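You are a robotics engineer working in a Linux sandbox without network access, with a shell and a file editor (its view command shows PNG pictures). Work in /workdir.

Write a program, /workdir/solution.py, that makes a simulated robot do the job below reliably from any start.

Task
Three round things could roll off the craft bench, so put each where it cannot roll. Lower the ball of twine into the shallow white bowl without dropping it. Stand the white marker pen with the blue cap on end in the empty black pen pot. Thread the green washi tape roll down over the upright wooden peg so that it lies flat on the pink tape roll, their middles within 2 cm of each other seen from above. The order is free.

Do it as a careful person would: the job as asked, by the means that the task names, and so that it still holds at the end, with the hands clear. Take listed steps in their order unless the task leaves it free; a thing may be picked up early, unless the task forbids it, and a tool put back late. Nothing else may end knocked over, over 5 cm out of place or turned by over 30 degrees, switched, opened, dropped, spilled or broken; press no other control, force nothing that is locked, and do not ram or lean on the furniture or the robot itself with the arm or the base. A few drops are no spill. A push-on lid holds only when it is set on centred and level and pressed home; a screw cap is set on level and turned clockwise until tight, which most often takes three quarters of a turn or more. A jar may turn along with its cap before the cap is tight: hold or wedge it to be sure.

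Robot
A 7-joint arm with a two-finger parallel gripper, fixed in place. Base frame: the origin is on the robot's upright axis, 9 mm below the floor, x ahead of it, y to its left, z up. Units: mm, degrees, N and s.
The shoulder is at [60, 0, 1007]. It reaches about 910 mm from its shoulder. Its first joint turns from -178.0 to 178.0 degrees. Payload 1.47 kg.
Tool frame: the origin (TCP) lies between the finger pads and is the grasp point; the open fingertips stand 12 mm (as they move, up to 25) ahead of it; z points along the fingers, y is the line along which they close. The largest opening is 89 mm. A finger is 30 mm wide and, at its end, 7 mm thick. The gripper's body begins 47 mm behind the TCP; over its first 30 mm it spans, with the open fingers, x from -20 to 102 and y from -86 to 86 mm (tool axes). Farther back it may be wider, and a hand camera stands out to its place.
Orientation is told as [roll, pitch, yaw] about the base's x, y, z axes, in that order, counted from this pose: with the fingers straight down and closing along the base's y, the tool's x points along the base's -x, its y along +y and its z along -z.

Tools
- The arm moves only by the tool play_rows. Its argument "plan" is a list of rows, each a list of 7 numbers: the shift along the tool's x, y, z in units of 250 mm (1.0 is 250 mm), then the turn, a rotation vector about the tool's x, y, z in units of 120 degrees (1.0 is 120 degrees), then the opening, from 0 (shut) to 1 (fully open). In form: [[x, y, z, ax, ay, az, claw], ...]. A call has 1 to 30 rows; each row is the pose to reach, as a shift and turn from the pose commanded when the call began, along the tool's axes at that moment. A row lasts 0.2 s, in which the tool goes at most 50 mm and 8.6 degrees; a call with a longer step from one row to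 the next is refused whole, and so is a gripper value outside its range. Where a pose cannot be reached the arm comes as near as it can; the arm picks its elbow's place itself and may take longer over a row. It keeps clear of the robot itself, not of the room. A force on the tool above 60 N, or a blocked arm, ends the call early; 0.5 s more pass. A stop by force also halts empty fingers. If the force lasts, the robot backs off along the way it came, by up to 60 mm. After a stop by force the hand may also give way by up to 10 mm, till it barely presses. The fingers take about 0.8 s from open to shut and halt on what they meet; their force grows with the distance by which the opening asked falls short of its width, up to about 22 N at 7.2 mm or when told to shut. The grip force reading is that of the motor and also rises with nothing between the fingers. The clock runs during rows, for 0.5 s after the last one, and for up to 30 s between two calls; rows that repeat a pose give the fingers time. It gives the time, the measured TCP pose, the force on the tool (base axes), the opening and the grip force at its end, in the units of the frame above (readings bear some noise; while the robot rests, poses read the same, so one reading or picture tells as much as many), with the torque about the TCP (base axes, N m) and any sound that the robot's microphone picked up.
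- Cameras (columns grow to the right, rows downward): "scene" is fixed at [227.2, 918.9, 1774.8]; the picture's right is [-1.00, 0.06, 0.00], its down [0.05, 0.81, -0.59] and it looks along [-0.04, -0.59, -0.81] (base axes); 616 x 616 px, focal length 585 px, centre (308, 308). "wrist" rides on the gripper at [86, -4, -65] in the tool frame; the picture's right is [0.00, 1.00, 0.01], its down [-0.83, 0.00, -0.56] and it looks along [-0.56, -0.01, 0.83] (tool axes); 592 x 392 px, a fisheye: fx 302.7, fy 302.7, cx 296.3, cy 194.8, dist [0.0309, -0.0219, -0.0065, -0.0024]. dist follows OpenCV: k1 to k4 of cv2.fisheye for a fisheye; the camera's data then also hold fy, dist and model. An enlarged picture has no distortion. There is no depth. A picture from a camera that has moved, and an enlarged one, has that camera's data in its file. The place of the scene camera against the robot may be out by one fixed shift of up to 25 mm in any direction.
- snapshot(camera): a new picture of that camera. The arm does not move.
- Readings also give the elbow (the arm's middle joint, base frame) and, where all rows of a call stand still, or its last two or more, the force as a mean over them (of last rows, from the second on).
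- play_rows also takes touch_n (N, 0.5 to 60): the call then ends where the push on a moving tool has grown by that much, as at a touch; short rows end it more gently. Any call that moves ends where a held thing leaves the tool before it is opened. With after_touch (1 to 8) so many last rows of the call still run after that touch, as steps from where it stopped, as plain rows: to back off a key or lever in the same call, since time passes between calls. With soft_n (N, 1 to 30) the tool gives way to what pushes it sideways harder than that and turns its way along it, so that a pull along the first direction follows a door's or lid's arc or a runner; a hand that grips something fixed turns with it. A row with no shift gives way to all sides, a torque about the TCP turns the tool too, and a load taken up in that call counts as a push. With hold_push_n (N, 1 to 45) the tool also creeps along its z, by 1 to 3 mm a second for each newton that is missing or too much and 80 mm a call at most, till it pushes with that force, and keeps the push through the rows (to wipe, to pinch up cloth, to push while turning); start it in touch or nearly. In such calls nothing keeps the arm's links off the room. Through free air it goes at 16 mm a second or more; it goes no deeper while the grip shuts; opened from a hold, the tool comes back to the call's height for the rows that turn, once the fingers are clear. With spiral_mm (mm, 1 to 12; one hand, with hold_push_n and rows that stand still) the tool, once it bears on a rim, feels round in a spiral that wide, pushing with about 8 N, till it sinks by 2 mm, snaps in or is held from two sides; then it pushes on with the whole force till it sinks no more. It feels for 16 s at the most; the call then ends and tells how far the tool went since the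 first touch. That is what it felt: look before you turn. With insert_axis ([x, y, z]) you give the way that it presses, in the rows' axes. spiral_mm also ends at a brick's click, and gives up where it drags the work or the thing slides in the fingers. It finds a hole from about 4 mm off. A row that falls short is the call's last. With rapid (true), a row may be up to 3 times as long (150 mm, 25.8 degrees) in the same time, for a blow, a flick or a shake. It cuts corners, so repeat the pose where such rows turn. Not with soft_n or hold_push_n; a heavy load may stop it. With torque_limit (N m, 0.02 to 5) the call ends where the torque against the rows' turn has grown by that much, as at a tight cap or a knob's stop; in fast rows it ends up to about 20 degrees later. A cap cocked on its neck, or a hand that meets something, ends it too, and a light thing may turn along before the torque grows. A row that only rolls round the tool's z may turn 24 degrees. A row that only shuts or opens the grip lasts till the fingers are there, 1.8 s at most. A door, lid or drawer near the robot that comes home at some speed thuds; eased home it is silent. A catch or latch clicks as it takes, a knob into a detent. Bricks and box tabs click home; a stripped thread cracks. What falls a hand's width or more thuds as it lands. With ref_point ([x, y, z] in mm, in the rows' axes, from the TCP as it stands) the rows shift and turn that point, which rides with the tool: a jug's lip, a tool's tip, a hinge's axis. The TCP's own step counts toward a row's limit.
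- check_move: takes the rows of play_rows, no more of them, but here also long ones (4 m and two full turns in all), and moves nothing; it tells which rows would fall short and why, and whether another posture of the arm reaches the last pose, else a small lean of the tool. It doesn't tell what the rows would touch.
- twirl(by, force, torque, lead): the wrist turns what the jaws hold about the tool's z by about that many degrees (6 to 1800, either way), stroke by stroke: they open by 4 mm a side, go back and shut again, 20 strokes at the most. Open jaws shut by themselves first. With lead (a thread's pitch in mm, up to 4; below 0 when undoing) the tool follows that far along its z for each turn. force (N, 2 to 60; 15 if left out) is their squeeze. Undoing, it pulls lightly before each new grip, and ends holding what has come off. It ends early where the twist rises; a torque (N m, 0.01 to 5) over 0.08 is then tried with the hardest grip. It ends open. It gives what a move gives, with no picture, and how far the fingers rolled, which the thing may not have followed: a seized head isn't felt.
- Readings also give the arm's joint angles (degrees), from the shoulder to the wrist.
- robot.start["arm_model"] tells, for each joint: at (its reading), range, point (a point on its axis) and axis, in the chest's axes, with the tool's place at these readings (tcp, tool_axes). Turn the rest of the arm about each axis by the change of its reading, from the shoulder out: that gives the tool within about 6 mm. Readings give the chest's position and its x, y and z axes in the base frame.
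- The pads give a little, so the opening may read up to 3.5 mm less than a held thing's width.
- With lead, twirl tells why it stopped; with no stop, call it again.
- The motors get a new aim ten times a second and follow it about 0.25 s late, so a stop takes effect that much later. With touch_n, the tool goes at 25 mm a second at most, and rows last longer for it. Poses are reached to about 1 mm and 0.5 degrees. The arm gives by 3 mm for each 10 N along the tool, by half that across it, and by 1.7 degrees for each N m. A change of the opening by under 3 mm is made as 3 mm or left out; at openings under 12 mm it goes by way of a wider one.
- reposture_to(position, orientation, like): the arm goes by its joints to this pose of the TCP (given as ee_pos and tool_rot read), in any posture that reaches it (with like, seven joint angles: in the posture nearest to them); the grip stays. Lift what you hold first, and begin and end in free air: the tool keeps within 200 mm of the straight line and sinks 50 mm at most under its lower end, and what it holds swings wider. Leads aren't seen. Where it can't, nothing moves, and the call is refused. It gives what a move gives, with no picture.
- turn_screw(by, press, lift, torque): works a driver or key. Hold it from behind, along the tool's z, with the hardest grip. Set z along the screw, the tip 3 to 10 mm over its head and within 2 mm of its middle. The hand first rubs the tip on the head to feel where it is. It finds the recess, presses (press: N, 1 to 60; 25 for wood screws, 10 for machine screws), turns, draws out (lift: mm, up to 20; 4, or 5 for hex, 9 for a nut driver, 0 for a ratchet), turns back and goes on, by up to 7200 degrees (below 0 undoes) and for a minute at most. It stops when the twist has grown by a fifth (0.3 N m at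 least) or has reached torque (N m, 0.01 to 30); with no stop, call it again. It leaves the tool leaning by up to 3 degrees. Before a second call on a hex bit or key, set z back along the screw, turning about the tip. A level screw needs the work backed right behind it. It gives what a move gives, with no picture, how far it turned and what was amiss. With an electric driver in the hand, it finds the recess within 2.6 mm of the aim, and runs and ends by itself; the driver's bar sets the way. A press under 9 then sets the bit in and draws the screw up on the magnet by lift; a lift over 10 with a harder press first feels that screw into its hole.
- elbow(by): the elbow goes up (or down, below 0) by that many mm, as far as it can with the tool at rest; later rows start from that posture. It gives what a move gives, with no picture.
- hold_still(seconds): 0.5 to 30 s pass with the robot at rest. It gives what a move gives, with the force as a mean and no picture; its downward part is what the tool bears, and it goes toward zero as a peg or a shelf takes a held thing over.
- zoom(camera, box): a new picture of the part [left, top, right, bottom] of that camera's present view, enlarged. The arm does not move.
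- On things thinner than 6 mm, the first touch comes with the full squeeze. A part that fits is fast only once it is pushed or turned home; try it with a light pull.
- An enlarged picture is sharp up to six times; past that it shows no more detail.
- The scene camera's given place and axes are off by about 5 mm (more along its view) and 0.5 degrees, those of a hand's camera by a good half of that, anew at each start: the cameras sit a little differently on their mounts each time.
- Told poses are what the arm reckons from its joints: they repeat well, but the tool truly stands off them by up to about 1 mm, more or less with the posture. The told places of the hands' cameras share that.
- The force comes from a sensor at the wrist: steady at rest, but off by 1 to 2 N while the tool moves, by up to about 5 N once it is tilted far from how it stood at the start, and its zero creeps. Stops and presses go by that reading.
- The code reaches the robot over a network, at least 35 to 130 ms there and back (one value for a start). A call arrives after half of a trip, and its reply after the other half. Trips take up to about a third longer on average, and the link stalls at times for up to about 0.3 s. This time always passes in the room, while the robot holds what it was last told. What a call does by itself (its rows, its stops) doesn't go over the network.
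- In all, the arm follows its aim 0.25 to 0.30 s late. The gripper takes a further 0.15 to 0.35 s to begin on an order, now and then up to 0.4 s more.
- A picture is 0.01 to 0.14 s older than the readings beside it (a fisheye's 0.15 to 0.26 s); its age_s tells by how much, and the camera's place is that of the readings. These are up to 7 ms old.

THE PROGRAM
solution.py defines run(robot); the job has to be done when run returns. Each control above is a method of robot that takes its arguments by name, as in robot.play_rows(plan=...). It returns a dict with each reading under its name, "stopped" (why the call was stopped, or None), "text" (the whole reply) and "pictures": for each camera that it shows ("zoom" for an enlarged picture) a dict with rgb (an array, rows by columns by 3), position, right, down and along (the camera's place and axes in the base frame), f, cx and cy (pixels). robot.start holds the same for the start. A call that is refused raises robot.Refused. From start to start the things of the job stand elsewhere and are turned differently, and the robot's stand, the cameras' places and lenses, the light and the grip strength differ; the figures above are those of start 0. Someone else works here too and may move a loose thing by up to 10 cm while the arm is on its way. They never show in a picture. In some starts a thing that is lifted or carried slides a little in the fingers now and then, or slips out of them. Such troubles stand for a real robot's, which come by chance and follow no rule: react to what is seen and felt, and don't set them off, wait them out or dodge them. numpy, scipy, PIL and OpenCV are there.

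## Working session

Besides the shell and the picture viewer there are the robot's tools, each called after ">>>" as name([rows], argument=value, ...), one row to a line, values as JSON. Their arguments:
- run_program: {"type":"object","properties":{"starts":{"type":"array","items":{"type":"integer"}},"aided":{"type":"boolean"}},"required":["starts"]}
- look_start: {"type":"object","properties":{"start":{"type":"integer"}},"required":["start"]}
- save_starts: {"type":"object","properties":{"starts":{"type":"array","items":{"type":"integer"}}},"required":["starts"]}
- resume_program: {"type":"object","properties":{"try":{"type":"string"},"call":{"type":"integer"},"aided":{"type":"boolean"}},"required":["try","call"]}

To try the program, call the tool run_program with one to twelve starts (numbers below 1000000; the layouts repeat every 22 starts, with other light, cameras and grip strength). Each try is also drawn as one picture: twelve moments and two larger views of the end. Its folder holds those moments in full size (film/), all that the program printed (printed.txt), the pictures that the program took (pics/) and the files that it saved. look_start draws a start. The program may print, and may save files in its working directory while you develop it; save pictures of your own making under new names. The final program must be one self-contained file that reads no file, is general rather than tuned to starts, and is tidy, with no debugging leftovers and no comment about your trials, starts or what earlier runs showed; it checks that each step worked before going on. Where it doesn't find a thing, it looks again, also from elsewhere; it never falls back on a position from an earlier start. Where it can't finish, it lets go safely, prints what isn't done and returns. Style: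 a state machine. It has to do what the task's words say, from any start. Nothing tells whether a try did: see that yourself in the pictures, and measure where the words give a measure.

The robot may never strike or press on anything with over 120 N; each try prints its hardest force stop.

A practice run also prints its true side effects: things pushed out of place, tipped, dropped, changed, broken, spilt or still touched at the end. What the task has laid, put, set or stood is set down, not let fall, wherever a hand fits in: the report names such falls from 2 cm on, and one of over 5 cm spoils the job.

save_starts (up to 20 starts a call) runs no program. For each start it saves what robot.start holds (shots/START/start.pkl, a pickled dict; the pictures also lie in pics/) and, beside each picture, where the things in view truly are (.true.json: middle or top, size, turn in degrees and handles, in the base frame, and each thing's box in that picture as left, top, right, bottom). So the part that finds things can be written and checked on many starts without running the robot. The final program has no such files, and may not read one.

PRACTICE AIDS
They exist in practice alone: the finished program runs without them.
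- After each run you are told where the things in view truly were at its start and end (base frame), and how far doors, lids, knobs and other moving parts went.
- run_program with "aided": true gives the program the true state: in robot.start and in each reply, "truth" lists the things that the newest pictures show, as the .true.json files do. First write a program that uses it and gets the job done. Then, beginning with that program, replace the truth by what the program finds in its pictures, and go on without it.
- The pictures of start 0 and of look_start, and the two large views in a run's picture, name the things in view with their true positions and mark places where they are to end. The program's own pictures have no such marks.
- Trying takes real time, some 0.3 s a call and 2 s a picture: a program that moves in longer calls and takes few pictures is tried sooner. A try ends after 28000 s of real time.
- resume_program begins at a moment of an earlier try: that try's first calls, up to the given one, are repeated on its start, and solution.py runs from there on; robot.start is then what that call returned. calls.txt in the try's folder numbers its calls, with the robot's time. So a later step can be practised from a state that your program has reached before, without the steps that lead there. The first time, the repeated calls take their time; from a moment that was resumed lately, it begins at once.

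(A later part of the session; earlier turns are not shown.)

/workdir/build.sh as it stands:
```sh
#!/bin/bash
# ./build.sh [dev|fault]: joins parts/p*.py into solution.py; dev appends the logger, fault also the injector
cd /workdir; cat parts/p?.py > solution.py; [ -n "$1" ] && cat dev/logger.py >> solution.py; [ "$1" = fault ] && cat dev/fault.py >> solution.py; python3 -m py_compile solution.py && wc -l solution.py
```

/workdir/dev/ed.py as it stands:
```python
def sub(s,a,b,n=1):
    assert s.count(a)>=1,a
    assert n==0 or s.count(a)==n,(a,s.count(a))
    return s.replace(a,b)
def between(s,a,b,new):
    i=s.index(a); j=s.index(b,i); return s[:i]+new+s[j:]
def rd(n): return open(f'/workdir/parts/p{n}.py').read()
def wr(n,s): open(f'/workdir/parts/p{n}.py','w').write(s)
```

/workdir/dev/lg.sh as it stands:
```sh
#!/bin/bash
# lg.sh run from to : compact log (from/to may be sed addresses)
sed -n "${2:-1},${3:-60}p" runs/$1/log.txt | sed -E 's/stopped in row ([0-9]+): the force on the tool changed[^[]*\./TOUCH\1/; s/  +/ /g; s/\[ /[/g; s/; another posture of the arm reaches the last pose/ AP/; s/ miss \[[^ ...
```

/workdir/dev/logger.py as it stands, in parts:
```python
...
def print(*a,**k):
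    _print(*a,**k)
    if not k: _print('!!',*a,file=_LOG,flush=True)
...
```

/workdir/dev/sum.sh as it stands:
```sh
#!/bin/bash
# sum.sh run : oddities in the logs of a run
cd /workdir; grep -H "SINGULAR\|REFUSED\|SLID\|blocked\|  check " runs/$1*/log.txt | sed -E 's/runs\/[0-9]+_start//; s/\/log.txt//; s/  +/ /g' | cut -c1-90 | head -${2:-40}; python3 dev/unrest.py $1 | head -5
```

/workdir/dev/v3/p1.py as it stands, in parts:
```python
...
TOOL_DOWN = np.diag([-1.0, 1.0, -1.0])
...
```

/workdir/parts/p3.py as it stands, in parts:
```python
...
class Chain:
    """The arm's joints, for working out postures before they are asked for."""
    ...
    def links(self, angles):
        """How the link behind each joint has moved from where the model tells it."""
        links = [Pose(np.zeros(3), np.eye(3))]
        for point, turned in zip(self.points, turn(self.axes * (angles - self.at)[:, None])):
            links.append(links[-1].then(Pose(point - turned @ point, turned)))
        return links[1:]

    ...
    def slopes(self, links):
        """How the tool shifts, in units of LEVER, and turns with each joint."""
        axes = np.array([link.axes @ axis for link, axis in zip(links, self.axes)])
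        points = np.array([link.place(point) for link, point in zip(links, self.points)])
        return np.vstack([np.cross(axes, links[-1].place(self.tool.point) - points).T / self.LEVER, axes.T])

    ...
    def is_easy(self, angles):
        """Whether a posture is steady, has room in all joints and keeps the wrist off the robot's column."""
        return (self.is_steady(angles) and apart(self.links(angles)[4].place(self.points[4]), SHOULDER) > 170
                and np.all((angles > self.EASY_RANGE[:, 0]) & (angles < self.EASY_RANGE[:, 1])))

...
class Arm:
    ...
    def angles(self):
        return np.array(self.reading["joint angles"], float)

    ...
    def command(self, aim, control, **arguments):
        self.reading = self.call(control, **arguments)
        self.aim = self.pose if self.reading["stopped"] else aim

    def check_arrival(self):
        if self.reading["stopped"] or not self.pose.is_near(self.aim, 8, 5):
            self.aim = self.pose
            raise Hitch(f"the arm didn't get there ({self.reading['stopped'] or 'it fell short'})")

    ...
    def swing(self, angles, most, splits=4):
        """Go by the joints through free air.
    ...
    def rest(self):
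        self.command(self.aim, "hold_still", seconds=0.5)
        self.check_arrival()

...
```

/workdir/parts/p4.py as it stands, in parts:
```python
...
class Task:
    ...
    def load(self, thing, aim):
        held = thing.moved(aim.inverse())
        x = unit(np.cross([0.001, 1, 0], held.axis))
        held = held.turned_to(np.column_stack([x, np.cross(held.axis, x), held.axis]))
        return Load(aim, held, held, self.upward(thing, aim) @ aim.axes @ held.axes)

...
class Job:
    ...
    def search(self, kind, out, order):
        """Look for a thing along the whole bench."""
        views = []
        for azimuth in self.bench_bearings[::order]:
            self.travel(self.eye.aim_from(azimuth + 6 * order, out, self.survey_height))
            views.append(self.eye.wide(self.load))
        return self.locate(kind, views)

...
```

```bash
cd /workdir && n=$(grep -n "REFUSED" runs/025_start1029/log.txt | head -1 | cut -d: -f1); W=170 dev/lg.sh 025_start1029 $((n-8)) $((n+130)) | grep -v "fit \|share\|locate" | head -70
```

```text
82 play 6 t112 [528.6 336. 862.6] F [0.1 0.3 -0.2] op 71.6 q [59 30 -4 114 95 -31 -54] 
83 play 4 t114 [528.6 336.1 862.9] F [0.1 0.3 -0.1] op 45.6 q [59 30 -4 114 95 -31 -54] 
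84 play 6 t116 [528.6 335.4 895. ] F [-0.1 0.1 -0.6] op 45.6 q [56 26 -1 111 103 -33 -65] 
== carry green tape roll
 HELD green tape roll [0.8 -0.4 -0.3] 0.80 
 route (0, 1, 40)
86 REFUSED [313. 609.8 1038.8] [-28.3 40.9 -149.7] like=[68.8 10.2 -0.5 115.8 10.7 5.8 17.2]
!! CARRY: reposture_to was refused: it found no way there; nothing moved
== recover green tape roll
87 play 4 t117 [528.6 335.4 894.9] F [0.1 0.1 -0.4] op 45.6 q [56 26 -1 111 103 -33 -65] 
== carry green tape roll
 HELD green tape roll [0.8 -0.4 -0.3] 0.79 
 route (0, 1, 0)
89 REFUSED [431. 506.5 991. ] [-4.1 49.7 -116.5] like=[57. 9.4 -0.4 118.3 71.6 9.9 -75.8]
!! CARRY: reposture_to was refused: it found no way there; nothing moved
== recover green tape roll
90 play 4 t119 [528.6 335.4 894.9] F [-0.1 0.2 -0.4] op 45.6 q [56 26 -1 111 103 -33 -65] 
== carry green tape roll
 HELD green tape roll [0.8 -0.4 -0.4] 0.78 
 route (0, 2, 0)
92 REFUSED [320.5 631.2 1041.1] [-36.2 37.3 -158.3] like=[69.9 14.1 -0.6 110.7 23.7 5.7 12.5]
!! CARRY: reposture_to was refused: it found no way there; nothing moved
== recover green tape roll
93 play 4 t121 [528.6 335.4 894.9] F [-0.1 -0.1 -0.6] op 45.6 q [56 26 -1 111 103 -33 -65] 
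== set_aside green tape roll
 route (0, 1, 0)
94 repo like1 t122 [528.7 335.8 898. ] q [56 26 0 110 104 -34 -66] 
96 play 20 t127 [529.1 336.5 863. ] F [-0.3 0.5 5. ] op 45.6 q [58 30 -3 114 94 -32 -54] 
97 play 4 t130 [529. 336.5 863. ] F [-0.1 0.1 -0.6] op 56.4 q [58 30 -3 114 94 -32 -54] 
98 play 8 t132 [528.5 335.9 919.6] F [0.1 0.2 -0.5] op 56.8 q [53 24 2 108 108 -36 -73] 
== choose green tape roll
== find green tape roll
 route (0, 1, 0)
99 repo like4 t135 [382.6 524.9 1047.4] q [54 12 4 93 -1 54 0] 
 route (0, 1, 0)
102 repo like2 t138 [234.4 590.5 1047.1] q [71 12 2 94 0 54 0] 
 route (0, 1, 0)
105 repo like1 t141 [437.7 358.3 1047.6] q [42 -6 0 116 0 51 -1] 
 route (0, 1, 0)
108 repo like0 t144 [526.9 228.6 1048.3] q [26 -6 0 116 0 51 0] 
== approach green tape roll
 plan_grasp Grasp(twist=30, tilt=46, cost=0.5, final=True)
111 play 4 t148 [527.5 227.8 1047.5] F [0.2 0.6 -0.4] op 71.6 q [26 -6 0 116 0 50 0] 
 route (0, 1, 40)
112 repo like2 t152 [532. 331.6 947.5] q [17 22 -2 104 -115 -37 82] 
113 play 4 t153 [532.3 331.2 907.7] F [-0.1 0.2 -0.4] op 71.6 q [14 25 1 108 -107 -34 71] 
== take green tape roll
116 play 3 t154 [532. 332.1 907.8] F [-0.1 0.1 -0.5] op 71.6 q [14 25 1 108 -107 -34 71] 
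117 play 11 t157 [532.2 331.5 868.7] F [-0.2 0.1 -0.5] op 71.6 q [10 29 5 113 -97 -31 57] 
119 play 6 t159 [532.6 331.5 862.7] F [0.1 0.1 -0.7] op 71.6 q [10 30 5 113 -96 -31 55] 
120 play 4 t161 [532.5 331.4 863.4] F [0.4 0.4 2.1] op 44.8 q [10 30 5 113 -96 -31 55] 
121 play 6 t163 [532.5 331.6 894.4] F [0.2 0.2 -0.3] op 44.8 q [12 27 2 110 -104 -33 66] 
== carry green tape roll
 HELD green tape roll [0.6 0.5 -0.1] 0.81 
 route (40, 2, 40)
123 play 4 t165 [532.1 331.7 935. ] F [-0.2 0.5 -0.8] op 44.8 q [16 23 -1 105 -112 -36 79] 
124 REFUSED [614.2 385.6 1193. ] [49.5 46.8 -92.9] like=[31.5 4.5 1.3 106.4 -31.5 6.5 -2.5]
!! CARRY: reposture_to was refused: it found no way there; nothing moved
== recover green tape roll
125 play 4 t167 [532.1 331.7 934.9] F [-0.1 0.6 -0.7] op 44.8 q [16 23 -1 105 -112 -36 79] 
== carry green tape roll
 HELD green tape roll [0.6 0.5 -0.1] 0.77 
 route (0, 1, 40)
127 REFUSED [492. 572.7 1035.9] [5.9 59.4 -137.7] like=[52.6 21.2 -0.7 98.2 -81.2 14.2 86.2]
!! CARRY: reposture_to was refused: it found no way there; nothing moved
== recover green tape roll
128 play 4 t168 [532.1 331.7 934.9] F [0. 0.3 -0.7] op 44.8 q [16 23 -1 105 -112 -36 79] 
== carry green tape roll
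 HELD green tape roll [0.6 0.5 -0.1] 0.77 
 route (40, 2, 0)
```

```bash
cd /workdir && cat > /tmp/m.py <<'E'
import pickle,numpy as np
exec(open('parts/p1.py').read()+open('parts/p2.py').read()+open('parts/p3.py').read())
st=pickle.load(open('runs/025_start1029/start.pkl','rb'))
ch=Chain(st); np.set_printoptions(precision=1,suppress=True,linewidth=200)
print(st['arm_model'])
for base in ([56,15,0,111],[56,15,25,111]):
    print(base,'rows j6, cols j5',list(range(-140,141,20)))
    for j6 in range(-50,61,10):
        print('%4d'%j6,' '.join('%3d'%(100*np.linalg.norm(ch.slopes(ch.links(np.array(base+[j5,j6,0.]))),-2)) for j5 in range(-140,141,20)))
E
python3 /tmp/m.py
```

```text
{'at': [88.1, -9.6, 0.85, 83.53, 0.09, 106.13, -91.02], 'range': [[-175.0, 175.0], [-116.0, 118.0], [-175.0, 175.0], [-3.0, 181.0], [-175.0, 175.0], [-95.0, 178.0], [-175.0, 175.0]], 'point': [[60.0, 0.0, 0.0], [60.0, 0.0, 0.0], [58.4, -48.8, 288.9], [59.3, 2.9, 297.7], [64.6, 310.6, 466.9], [64.6, 310.6, 466.9], [66.1, 386.4, 369.8]], 'axis': [[0.0, 0.0, 1.0], [-0.9994, 0.0332, 0.0], [-0.0055, -0.1666, 0.986], [-0.9998, 0.0186, -0.0025], [0.0172, 0.9608, 0.2768], [-0.9998, 0.0182, -0.001], [0.001, -0.0012, -1.0]], 'slides': [False, False, False, False, False, False, False], 'tcp': [66.2, 386.3, 220.0], 'tool_axes': [[-1.0, 0.0003, -0.001], [0.0003, 1.0, -0.0012], [0.001, -0.0012, -1.0]]}
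[56, 15, 0, 111] rows j6, cols j5 [-140, -120, -100, -80, -60, -40, -20, 0, 20, 40, 60, 80, 100, 120, 140]
 -50  29  25  23  22  23  25  27  28  27  25  23  22  23  25  29
 -40  23  19  17  17  17  19  21  22  21  19  17  17  17  19  23
 -30  16  13  11  11  12  14  16  16  16  14  12  11  11  13  16
 -20  10   7   5   5   6   9  11  11  11   9   6   5   5   7  10
 -10   6   4   1   2   4   6   8   9   8   6   4   2   1   4   6
   0   9   8   7   8   9  10  11  12  11  10   9   8   7   8   9
  10  15  14  14  14  15  16  17  18  17  16  15  14  14  14  15
  20  21  20  20  20  21  22  24  25  24  22  21  20  20  20  21
  30  27  26  26  27  28  29  31  32  31  29  28  27  26  26  27
  40  33  32  32  33  33  35  37  39  37  35  33  33  32  32  33
  50  39  38  38  38  38  38  39  39  39  38  38  38  38  38  39
  60  44  43  42  41  41  40  39  39  40  40  41  41  42  43  44
[56, 15, 25, 111] rows j6, cols j5 [-140, -120, -100, -80, -60, -40, -20, 0, 20, 40, 60, 80, 100, 120, 140]
 -50  26  23  22  22  23  26  28  28  26  24  23  22  24  27  31
 -40  21  18  17  17  18  20  22  22  21  19  17  17  18  20  24
 -30  15  12  11  11  12  14  16  16  15  13  11  11  11  14  17
 -20  10   7   5   5   7   9  11  12  11   8   6   4   5   8  11
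 -10   7   4   2   2   4   7   9  10   9   7   4   2   1   4   7
   0   9   8   7   8   8  10  12  12  12  10   9   8   7   8   9
  10  15  14  14  14  15  16  17  18  17  16  15  14  14  14  15
  20  21  20  20  20  21  22  24  24  23  22  21  20  20  20  21
  30  27  26  26  27  28  29  31  30  29  28  27  26  26  27  27
  40  33  32  32  33  34  37  36  34  33  32  32  32  32  32  33
  50  38  38  38  38  39  38  37  36  36  36  36  36  37  38  39
  60  44  43  42  41  39  38  37  37  37  38  39  40  41  42  44
```

```bash
cd /workdir && cat dev/plan.py; grep -h " q \[" runs/024*/log.txt | python3 -c "
import sys,re,numpy as np
Q=np.array([[int(v) for v in re.search(r' q \[([^]]*)\]',l).group(1).split()] for l in sys.stdin]); print(len(Q),(Q[:,5]<-10).mean())"; for d in runs/024*; do echo -n "$d "; grep " q \[" $d/log.txt | sed -E 's/.* q \[([^]]*)\].*/\1/' | awk '$6<-10{n++} END{print n+0}'; done
```

```text
import sys,re,pickle,glob,time,os
os.environ['OMP_NUM_THREADS']='1'; os.environ['OPENBLAS_NUM_THREADS']='1'
exec(''.join(open(f).read() for f in sorted(glob.glob('/workdir/parts/p*.py'))))
np.set_printoptions(precision=0,suppress=True,linewidth=250)
KINDS={k.name:k for k in (TWINE,BOWL,ROLL,PEG,PEN,POT)}
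def layout(n):
    f=sorted(glob.glob(f'/workdir/runs/00[789]_start{n}/log.txt')+glob.glob(f'/workdir/runs/011_start{n}/log.txt'))[-1]; T={}
    for l in open(f):
        m=re.match(r'\s+locate (.*) \1 c\[(.*?)\] ax\[(.*?)\] r(\S+) l(\S+)',l)
        if m and (KINDS[m[1]] not in T or KINDS[m[1]] in(BOWL,)):
            c,ax=np.array(m[2].split(),float),unit(np.array(m[3].split(),float)); k=KINDS[m[1]]
            T[k]=Solid(k,c-ax*float(m[5])/2,np.eye(3) if ax[2]>.7 else frame(azimuth_of(ax),90),float(m[4]),float(m[5]),1)
        if l.startswith('level'): lev=float(l.split()[1])
    T[PINK]=Solid(PINK,T[PEG].foot+UP*11.5,np.eye(3),T[ROLL].radius,T[ROLL].length)
    return T,lev
class R: start=pickle.load(open('/workdir/runs/017_start8/start.pkl','rb')); Refused=KeyError
def sg(ch,q,route):
    o=[]
    for p in [route[0]]+steps_along(route,15): q=ch.solve(p,q); o.append(np.linalg.norm(ch.slopes(ch.links(q)),-2))
    return min(o)
def one(a):
    n,seed=a; T,lev=layout(n); j=Job(R); j.level=lev; j.things=dict(T); j.bench_spots=[s.centre for s in T.values()]; rng=np.random.default_rng(seed*100+n); out=[]
    for task in j.tasks:
        j.task=task; t0=time.time()
        if seed:
            for k in [(task.kind,task.kind,task.holder)[seed%3]]:
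                if k is PEG: continue
                for _ in range(50):
                    s=j.things[k].moved(Pose(heading(rng.uniform(0,360))*rng.uniform(50,100),np.eye(3)))
                    if k is PEN: s=s.turned_to(frame(rng.uniform(0,360),90))
                    o=np.vstack([x.surface() for kk,x in j.things.items() if kk is not k])
                    if cKDTree(o[:,:2]).query(s.surface()[:,:2])[0].min()>18 and apart(s.centre,SHOULDER)>375: j.things[k]=s; break
        th=j.things[task.kind]; head=f'{task.kind.name[:4]} r{apart(th.centre,SHOULDER):.0f}>{apart(j.things[task.holder].centre,SHOULDER):.0f}'
        try:
            j.tasks=list(j.tasks); g=j.plan_grasp(); aim=task.grasp_aim(th,g,lev); ld=task.load(th,aim); ch=j.arm.chain
            q=ch.posture([aim.raised(task.hover),aim]); j.things.pop(task.kind); head+=f' g{g.twist:.0f}/{g.tilt}'
            if not g.final:
                j.load=ld; j.arm.reading=dict(R.start,opening=task.width(th)); a2=j.plan_free_spot(); j.load=None; head+=f' aside {apart(a2.point,aim.point):.0f}'
                j.things[task.kind]=th=ld.solid.moved(a2); g=j.plan_grasp(); aim=task.grasp_aim(th,g,lev); ld=task.load(th,aim); q=ch.posture([aim.raised(task.hover),aim]); j.things.pop(task.kind); head+=f' g{g.twist:.0f}/{g.tilt}'
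                if not g.final: raise Hitch('still')
            tw,aims=j.plan_setting(ld); q2=ch.posture(aims); su=j.surroundings(task.width(th),ld); w=su.route(ch,q,q2); gp=min(su.swing_gap(ch,*leg) for leg in zip([su.postures_over(ch,q)[w[0]],*w[1]],w[1])); head+=' TIGHT%.0f'%gp if gp<20 else ''
            head+=' S%.2f,%.2f'%(sg(ch,q,[aim.raised(task.hover),aim]),sg(ch,q2,aims))
            out.append(head+f' s{tw} w{w[0]},{len(w[1])},{w[2]}'+(f' {q2.astype(int)[[1,3,4,5]].tolist()}' if task.kind is PEN else ''))
            j.things[task.kind]=ld.solid.moved(aims[2])
        except Hitch as h: out.append(head+' FAIL '+str(h)); j.things[task.kind]=th
        if time.time()-t0>4: out[-1]+=' %.0fs'%(time.time()-t0)
    return f'{n}.{seed} '+' | '.join(out)
if __name__=='__main__':
    from multiprocessing import Pool
    seeds=eval(sys.argv[1])
    with Pool(os.cpu_count()) as p:
        for l in p.imap(one,[(n,s) for s in seeds for n in range(22)]): print(l)
1375 0.11418181818181818
runs/024_start1001 16
runs/024_start1003 0
runs/024_start1004 19
runs/024_start1005 16
runs/024_start1006 15
runs/024_start1007 9
runs/024_start1008 17
runs/024_start1009 9
runs/024_start1010 23
runs/024_start1011 24
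runs/024_start1012 9
```

```bash
cd /workdir && python3 - <<'E'
exec(open('dev/ed.py').read())
s=rd(3)
s=between(s,'    def swing(self, angles, most, splits=4):','    def rest(self):','''    def swing(self, angles, most, splits=6):
        """Go by the joints through free air; a move that turns one too far, or is refused, is made in two."""
        pose, start = self.chain.pose(angles), self.angles
        turned = Rotation.from_matrix(pose.axes @ TOOL_DOWN).as_euler("xyz", degrees=True)
        if np.abs(angles - start).max() < most or not splits:
            try:
                self.command(pose, "reposture_to", position=pose.point.tolist(), orientation=turned.tolist(),
                             like=angles.tolist())
            except Hitch:
                if not splits:
                    raise
            else:
                self.check_arrival()
                return
        stops = [start + (angles - start) * share for share in (0.5, 0.4, 0.6, 0.3, 0.7, 0.2, 0.8)]
        self.swing(max(stops, key=self.chain.steadiness), most, splits - 1)
        self.swing(angles, most, splits - 1)

''')
s=between(s,'    def is_steady(self, angles):','    def is_easy(','''    def steadiness(self, angles):
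        """From 0 in a singular posture, in which the arm can't hold a pose, up to 1 well away from those."""
        return min(1.0, np.linalg.norm(self.slopes(self.links(angles)), -2) / 0.12)

    def is_steady(self, angles):
        return angles is not None and self.steadiness(angles) == 1.0

''')
wr(3,s)
E
./build.sh dev
```

```text
1617 solution.py
```

>>> run_program(starts=[1029,1030,1034])

```text
start 1029: the program ran to its end; ended at 215 s after 165 calls; force stops 0; side effects: none; picture: runs/026_start1029/film.png
truly, at the start (base frame, mm): ball of twine middle [384.0, 380.0, 874.0], turned -40.0 degrees; bead dish middle [797.0, 72.0, 856.0], turned 86.0 degrees; marker pen middle [207.0, 520.0, 845.0], turned -168.0 degrees; pen pot middle [24.0, 730.0, 886.0], turned -20.0 degrees; washi tape roll middle [534.0, 337.0, 844.0], turned 44.0 degrees; washi tape roll middle [328.0, 627.0, 857.0], turned 154.0 degrees
truly, at the end (base frame, mm): ball of twine middle [795.0, 72.0, 881.0], turned -84.0 degrees; bead dish middle [796.0, 72.0, 856.0], turned 86.0 degrees; marker pen middle [17.0, 736.0, 908.0], turned 15.0 degrees; pen pot middle [24.0, 731.0, 886.0], turned -20.0 degrees; washi tape roll middle [334.0, 625.0, 873.0], turned 131.0 degrees; washi tape roll middle [325.0, 626.0, 857.0], turned 153.0 degrees; red blending brush middle [734.0, 329.0, 879.0], turned -23.0 degrees; folded card front middle [1028.0, 187.0, 867.0], turned to 31.0 degrees (shut 0.0, open 180.0); green card middle [897.0, 301.0, 837.0], turned -44.0 degrees; folded card middle [1035.0, 181.0, 837.0], turned -39.0 degrees
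truly, parts that move: folded card front turns from 0 (shut) to 180 (open) degrees: 31 at the start, 31 to 31 on the way, 31 at the end; blue ink pad lid turns from 0 (shut) to 178 (open) degrees: -0 at the start, -0 to -0 on the way, -0 at the end; red ink pad lid turns from 0 (shut) to 178 (open) degrees: -0 at the start, -0 to -0 on the way, -0 at the end
ball of twine: in its place
green tape roll: in its place
marker pen: in its place

start 1030: the program ran to its end; ended at 244 s after 185 calls; force stops 0; side effects: none; picture: runs/026_start1030/film.png
truly, at the start (base frame, mm): ball of twine middle [474.0, 485.0, 787.0], turned 160.0 degrees; bead dish middle [695.0, 177.0, 772.0], turned -21.0 degrees; marker pen middle [285.0, 493.0, 763.0], turned 81.0 degrees; pen pot middle [-7.0, 815.0, 800.0], turned -71.0 degrees; washi tape roll middle [323.0, 386.0, 762.0], turned 154.0 degrees; washi tape roll middle [282.0, 635.0, 774.0], turned 28.0 degrees
truly, at the end (base frame, mm): ball of twine middle [692.0, 176.0, 793.0], turned 126.0 degrees; bead dish middle [694.0, 177.0, 772.0], turned -20.0 degrees; marker pen middle [-7.0, 817.0, 821.0], turned 79.0 degrees; pen pot middle [-7.0, 815.0, 800.0], turned -71.0 degrees; washi tape roll middle [286.0, 631.0, 788.0], turned 169.0 degrees; washi tape roll middle [282.0, 635.0, 774.0], turned 28.0 degrees; red blending brush middle [697.0, 354.0, 794.0], turned -18.0 degrees; folded card front middle [934.0, 251.0, 783.0], turned to 31.0 degrees (shut 0.0, open 180.0); green card middle [813.0, 354.0, 755.0], turned -43.0 degrees; folded card middle [940.0, 246.0, 755.0], turned -38.0 degrees; green blending brush middle [754.0, 441.0, 794.0], turned -70.0 degrees; blue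 blending brush middle [669.0, 469.0, 794.0], turned 8.0 degrees
truly, parts that move: folded card front turns from 0 (shut) to 180 (open) degrees: 31 at the start, 31 to 31 on the way, 31 at the end; blue ink pad lid turns from 0 (shut) to 178 (open) degrees: -0 at the start, -0 to -0 on the way, -0 at the end; red ink pad lid turns from 0 (shut) to 178 (open) degrees: -0 at the start, -0 to -0 on the way, -0 at the end; die press cover plate turns from 0 (shut) to 112 (open) degrees: -0 at the start, -0 to -0 on the way, -0 at the end; die press carriage slides from 0 (shut) to 254 (open) mm: 0 at the start, 0 to 0 on the way, 0 at the end; die press crank turns from 0 (shut) to 360 (open) degrees: 0 at the start, 0 to 0 on the way, 0 at the end
APPROACH: the marker pen is no longer where it was
ball of twine: in its place
green tape roll: in its place
marker pen: in its place

start 1034: the program ran to its end; ended at 226 s after 162 calls; force stops 0; side effects: none; picture: runs/026_start1034/film.png
truly, at the start (base frame, mm): ball of twine middle [441.0, 136.0, 883.0], turned -29.0 degrees; bead dish middle [579.0, 25.0, 865.0], turned -130.0 degrees; marker pen middle [322.0, 389.0, 856.0], turned 76.0 degrees; pen pot middle [142.0, 738.0, 900.0], turned 123.0 degrees; washi tape roll middle [567.0, 248.0, 854.0], turned -116.0 degrees; washi tape roll middle [351.0, 541.0, 866.0], turned 3.0 degrees; blue blending brush middle [666.0, 237.0, 888.0], turned 6.0 degrees; end of the washi roll middle [622.0, 338.0, 854.0], turned -49.0 degrees; washi tape roll middle [630.0, 366.0, 854.0], turned -49.0 degrees; tape peg stand middle [349.0, 539.0, 907.0], turned -51.0 degrees
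truly, at the end (base frame, mm): ball of twine middle [578.0, 26.0, 890.0], turned -47.0 degrees; bead dish middle [579.0, 25.0, 865.0], turned -130.0 degrees; marker pen middle [142.0, 738.0, 925.0], turned 49.0 degrees; pen pot middle [142.0, 738.0, 900.0], turned 123.0 degrees; washi tape roll middle [350.0, 539.0, 882.0], turned -20.0 degrees; washi tape roll middle [351.0, 541.0, 866.0], turned 3.0 degrees; red blending brush middle [736.0, 172.0, 888.0], turned -60.0 degrees; blue blending brush middle [666.0, 237.0, 888.0], turned 6.0 degrees
truly, parts that move: folded card front turns from 0 (shut) to 180 (open) degrees: 31 at the start, 31 to 31 on the way, 31 at the end; blue ink pad lid turns from 0 (shut) to 178 (open) degrees: -0 at the start, -0 to -0 on the way, -0 at the end; red ink pad lid turns from 0 (shut) to 178 (open) degrees: -0 at the start, -0 to -0 on the way, -0 at the end
ball of twine: in its place
green tape roll: in its place
marker pen: in its place
```

```bash
cd /workdir && dev/sum.sh 026; for s in 1029 1034; do echo == $s; grep -n -B3 -A3 "SINGULAR 0.0[0-7]" runs/026_start$s/log.txt | sed -E 's/  +/ /g; s/ miss \[[^]]*\] F \[[^]]*\]//' | cut -c1-150 | head -16; done
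```

```text
1029: SINGULAR 0.093 reposture_to
1029: HELD marker pen [-10.4 0.6 2.8] 0.96 SLID
1030: HELD marker pen [ 4.2 -0. -3.8] 0.98 SLID
1034: SINGULAR 0.095 reposture_to
98 dF pct [0.3 0.7 1. ] miss pct [0.9 1.5 2.2]
largest dF
026_start1029 152 0.4 1.3 [87 23 -3 73  1 63 -1]
026_start1034 149 0.2 0.9 [78 22 -1 74  1 61  0]
026_start1029 62 1.4 0.9 [ 0 23 -3 75  1 61 -1]
== 1029
== 1034
```

>>> run_program(starts=[1029], aided=true)

```text
start 1029: the program ran to its end; ended at 219 s after 163 calls; force stops 0; side effects: none; picture: runs/027_start1029/film.png
truly, at the start (base frame, mm): ball of twine middle [384.0, 380.0, 874.0], turned -40.0 degrees; bead dish middle [797.0, 72.0, 856.0], turned 86.0 degrees; marker pen middle [207.0, 520.0, 845.0], turned -168.0 degrees; pen pot middle [24.0, 730.0, 886.0], turned -20.0 degrees; washi tape roll middle [534.0, 337.0, 844.0], turned 44.0 degrees; washi tape roll middle [328.0, 627.0, 857.0], turned 154.0 degrees
truly, at the end (base frame, mm): ball of twine middle [796.0, 72.0, 881.0], turned -84.0 degrees; bead dish middle [797.0, 72.0, 856.0], turned 86.0 degrees; marker pen middle [17.0, 735.0, 908.0], turned 98.0 degrees; pen pot middle [24.0, 730.0, 886.0], turned -20.0 degrees; washi tape roll middle [333.0, 625.0, 873.0], turned 133.0 degrees; washi tape roll middle [327.0, 627.0, 857.0], turned 154.0 degrees; red blending brush middle [734.0, 329.0, 879.0], turned -23.0 degrees; folded card front middle [1028.0, 187.0, 867.0], turned to 31.0 degrees (shut 0.0, open 180.0); green card middle [897.0, 301.0, 837.0], turned -44.0 degrees; folded card middle [1035.0, 181.0, 837.0], turned -39.0 degrees
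truly, parts that move: folded card front turns from 0 (shut) to 180 (open) degrees: 31 at the start, 31 to 31 on the way, 31 at the end; blue ink pad lid turns from 0 (shut) to 178 (open) degrees: -0 at the start, -0 to -0 on the way, -0 at the end; red ink pad lid turns from 0 (shut) to 178 (open) degrees: -0 at the start, -0 to -0 on the way, -0 at the end
ball of twine: in its place
green tape roll: in its place
marker pen: in its place
```

```bash
cd /workdir && n=$(grep -n "== take marker" runs/027_start1029/log.txt | tail -1 | cut -d: -f1); sed -n "$n,\$p" runs/027_start1029/log.txt | sed -E 's/  +/ /g; s/ miss \[[^]]*\]//; s/ F \[[^]]*\]//; s/ q \[[^]]*\]//' | grep "pen\|==" | cut -c1-170 | head -40
```

```text
== take marker pen
 fit look_again marker pen c[208.8 522.7 843.6] ax[-96 -27 0] r9.1 l136.2 s0.71 d [0.9 3.9 0. ] tool [-39.6 3.2 48. ]
129 play 6 t175 [154.8 506.9 896.8] op 20.4 pen[207 520 877 0]tool[-41. 1.5 40. ]
== carry marker pen
 fit look_at_load marker pen c[218. 525.4 876.9] ax[-96 -27 -12] r9.1 l136.2 s0.95 tool [-51.6 4.1 45. ]
 HELD marker pen [-9.5 0.5 2.5] 0.95 SLID
131 repo like2 t177 [106.9 562.8 912.7] op 20.4 pen[154 569 882 28]tool[-40.3 0.8 39.7]
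132 repo like2 t178 [ 79.3 608.6 955.5] op 20.4 pen[115 615 912 54]tool[-39.6 1.3 40.5]
133 repo like4 t180 [ 90. 643. 1061.] op 20.4 pen[ 98 664 1009 90]tool[-39.2 -0.2 40.9]
134 repo like7 t181 [ 101. 641. 1088.6] op 20.4 pen[ 103 668 1039 97]tool[-39.4 -0.2 40.5]
 fit look_at_load marker pen c[ 107.2 667.5 1035.3] ax[-7 -9 99] r9.1 l136.2 s0.62 tool [-42.6 3.5 41.4]
 HELD marker pen [-0.5 -0. -1.1] 0.62 
 fit look_again pen pot c[ 25. 732. 884.] ax[ 0 0 100] r40.9 l98.7 s1.00 d [0.3 1.8 0. ] tool [-169.8 -83.5 141.6]
== set_down marker pen
139 play 8 t185 [ 18.9 710. 1071.8] op 20.4 pen[ 17 732 1020 92]tool[-39.3 -0.8 40.3]
 fit look_at_load marker pen c[ 21. 732.2 1019.5] ax[ -5 -4 100] r9.1 l136.2 s0.62 tool [-39.7 3.4 40.8]
 HELD marker pen [ 2.5 -0.2 -1.8] 0.62 
141 play 30 t192 [ 18.4 709.6 983.6] op 20.4 pen[ 17 732 932 92]tool[-39. -0.3 40.5]
142 play 3 t193 [ 18.3 709.7 977.8] op 20.4 pen[ 17 732 926 92]tool[-39.2 -0.2 40.5]
143 play 30 t198 [ 19. 709.9 960.5] op 20.4 stopped in row 22: the force on the tool changed by as much as was asked; the commanded pose now lies on the row's line, as fa
144 play 4 t200 [ 19. 710. 960.6] op 31.2 pen[ 17 735 908 89]tool[-39. -0.8 43.3]
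== check marker pen
 fit result pen pot c[ 24.9 730.4 883.8] ax[ 0 0 100] r40.9 l98.7 s1.00 d [-0.2 -1.5 -0.2] tool [ -8.4 -94.5 202.1]
 result marker pen c[ 20.6 733.2 907.6] ax[ -6 2 100] r9.1 l136.2 s0.62
== choose marker pen
== review marker pen
== choose marker pen
== review marker pen
== choose marker pen
== finish marker pen
!! marker pen: in its place
```

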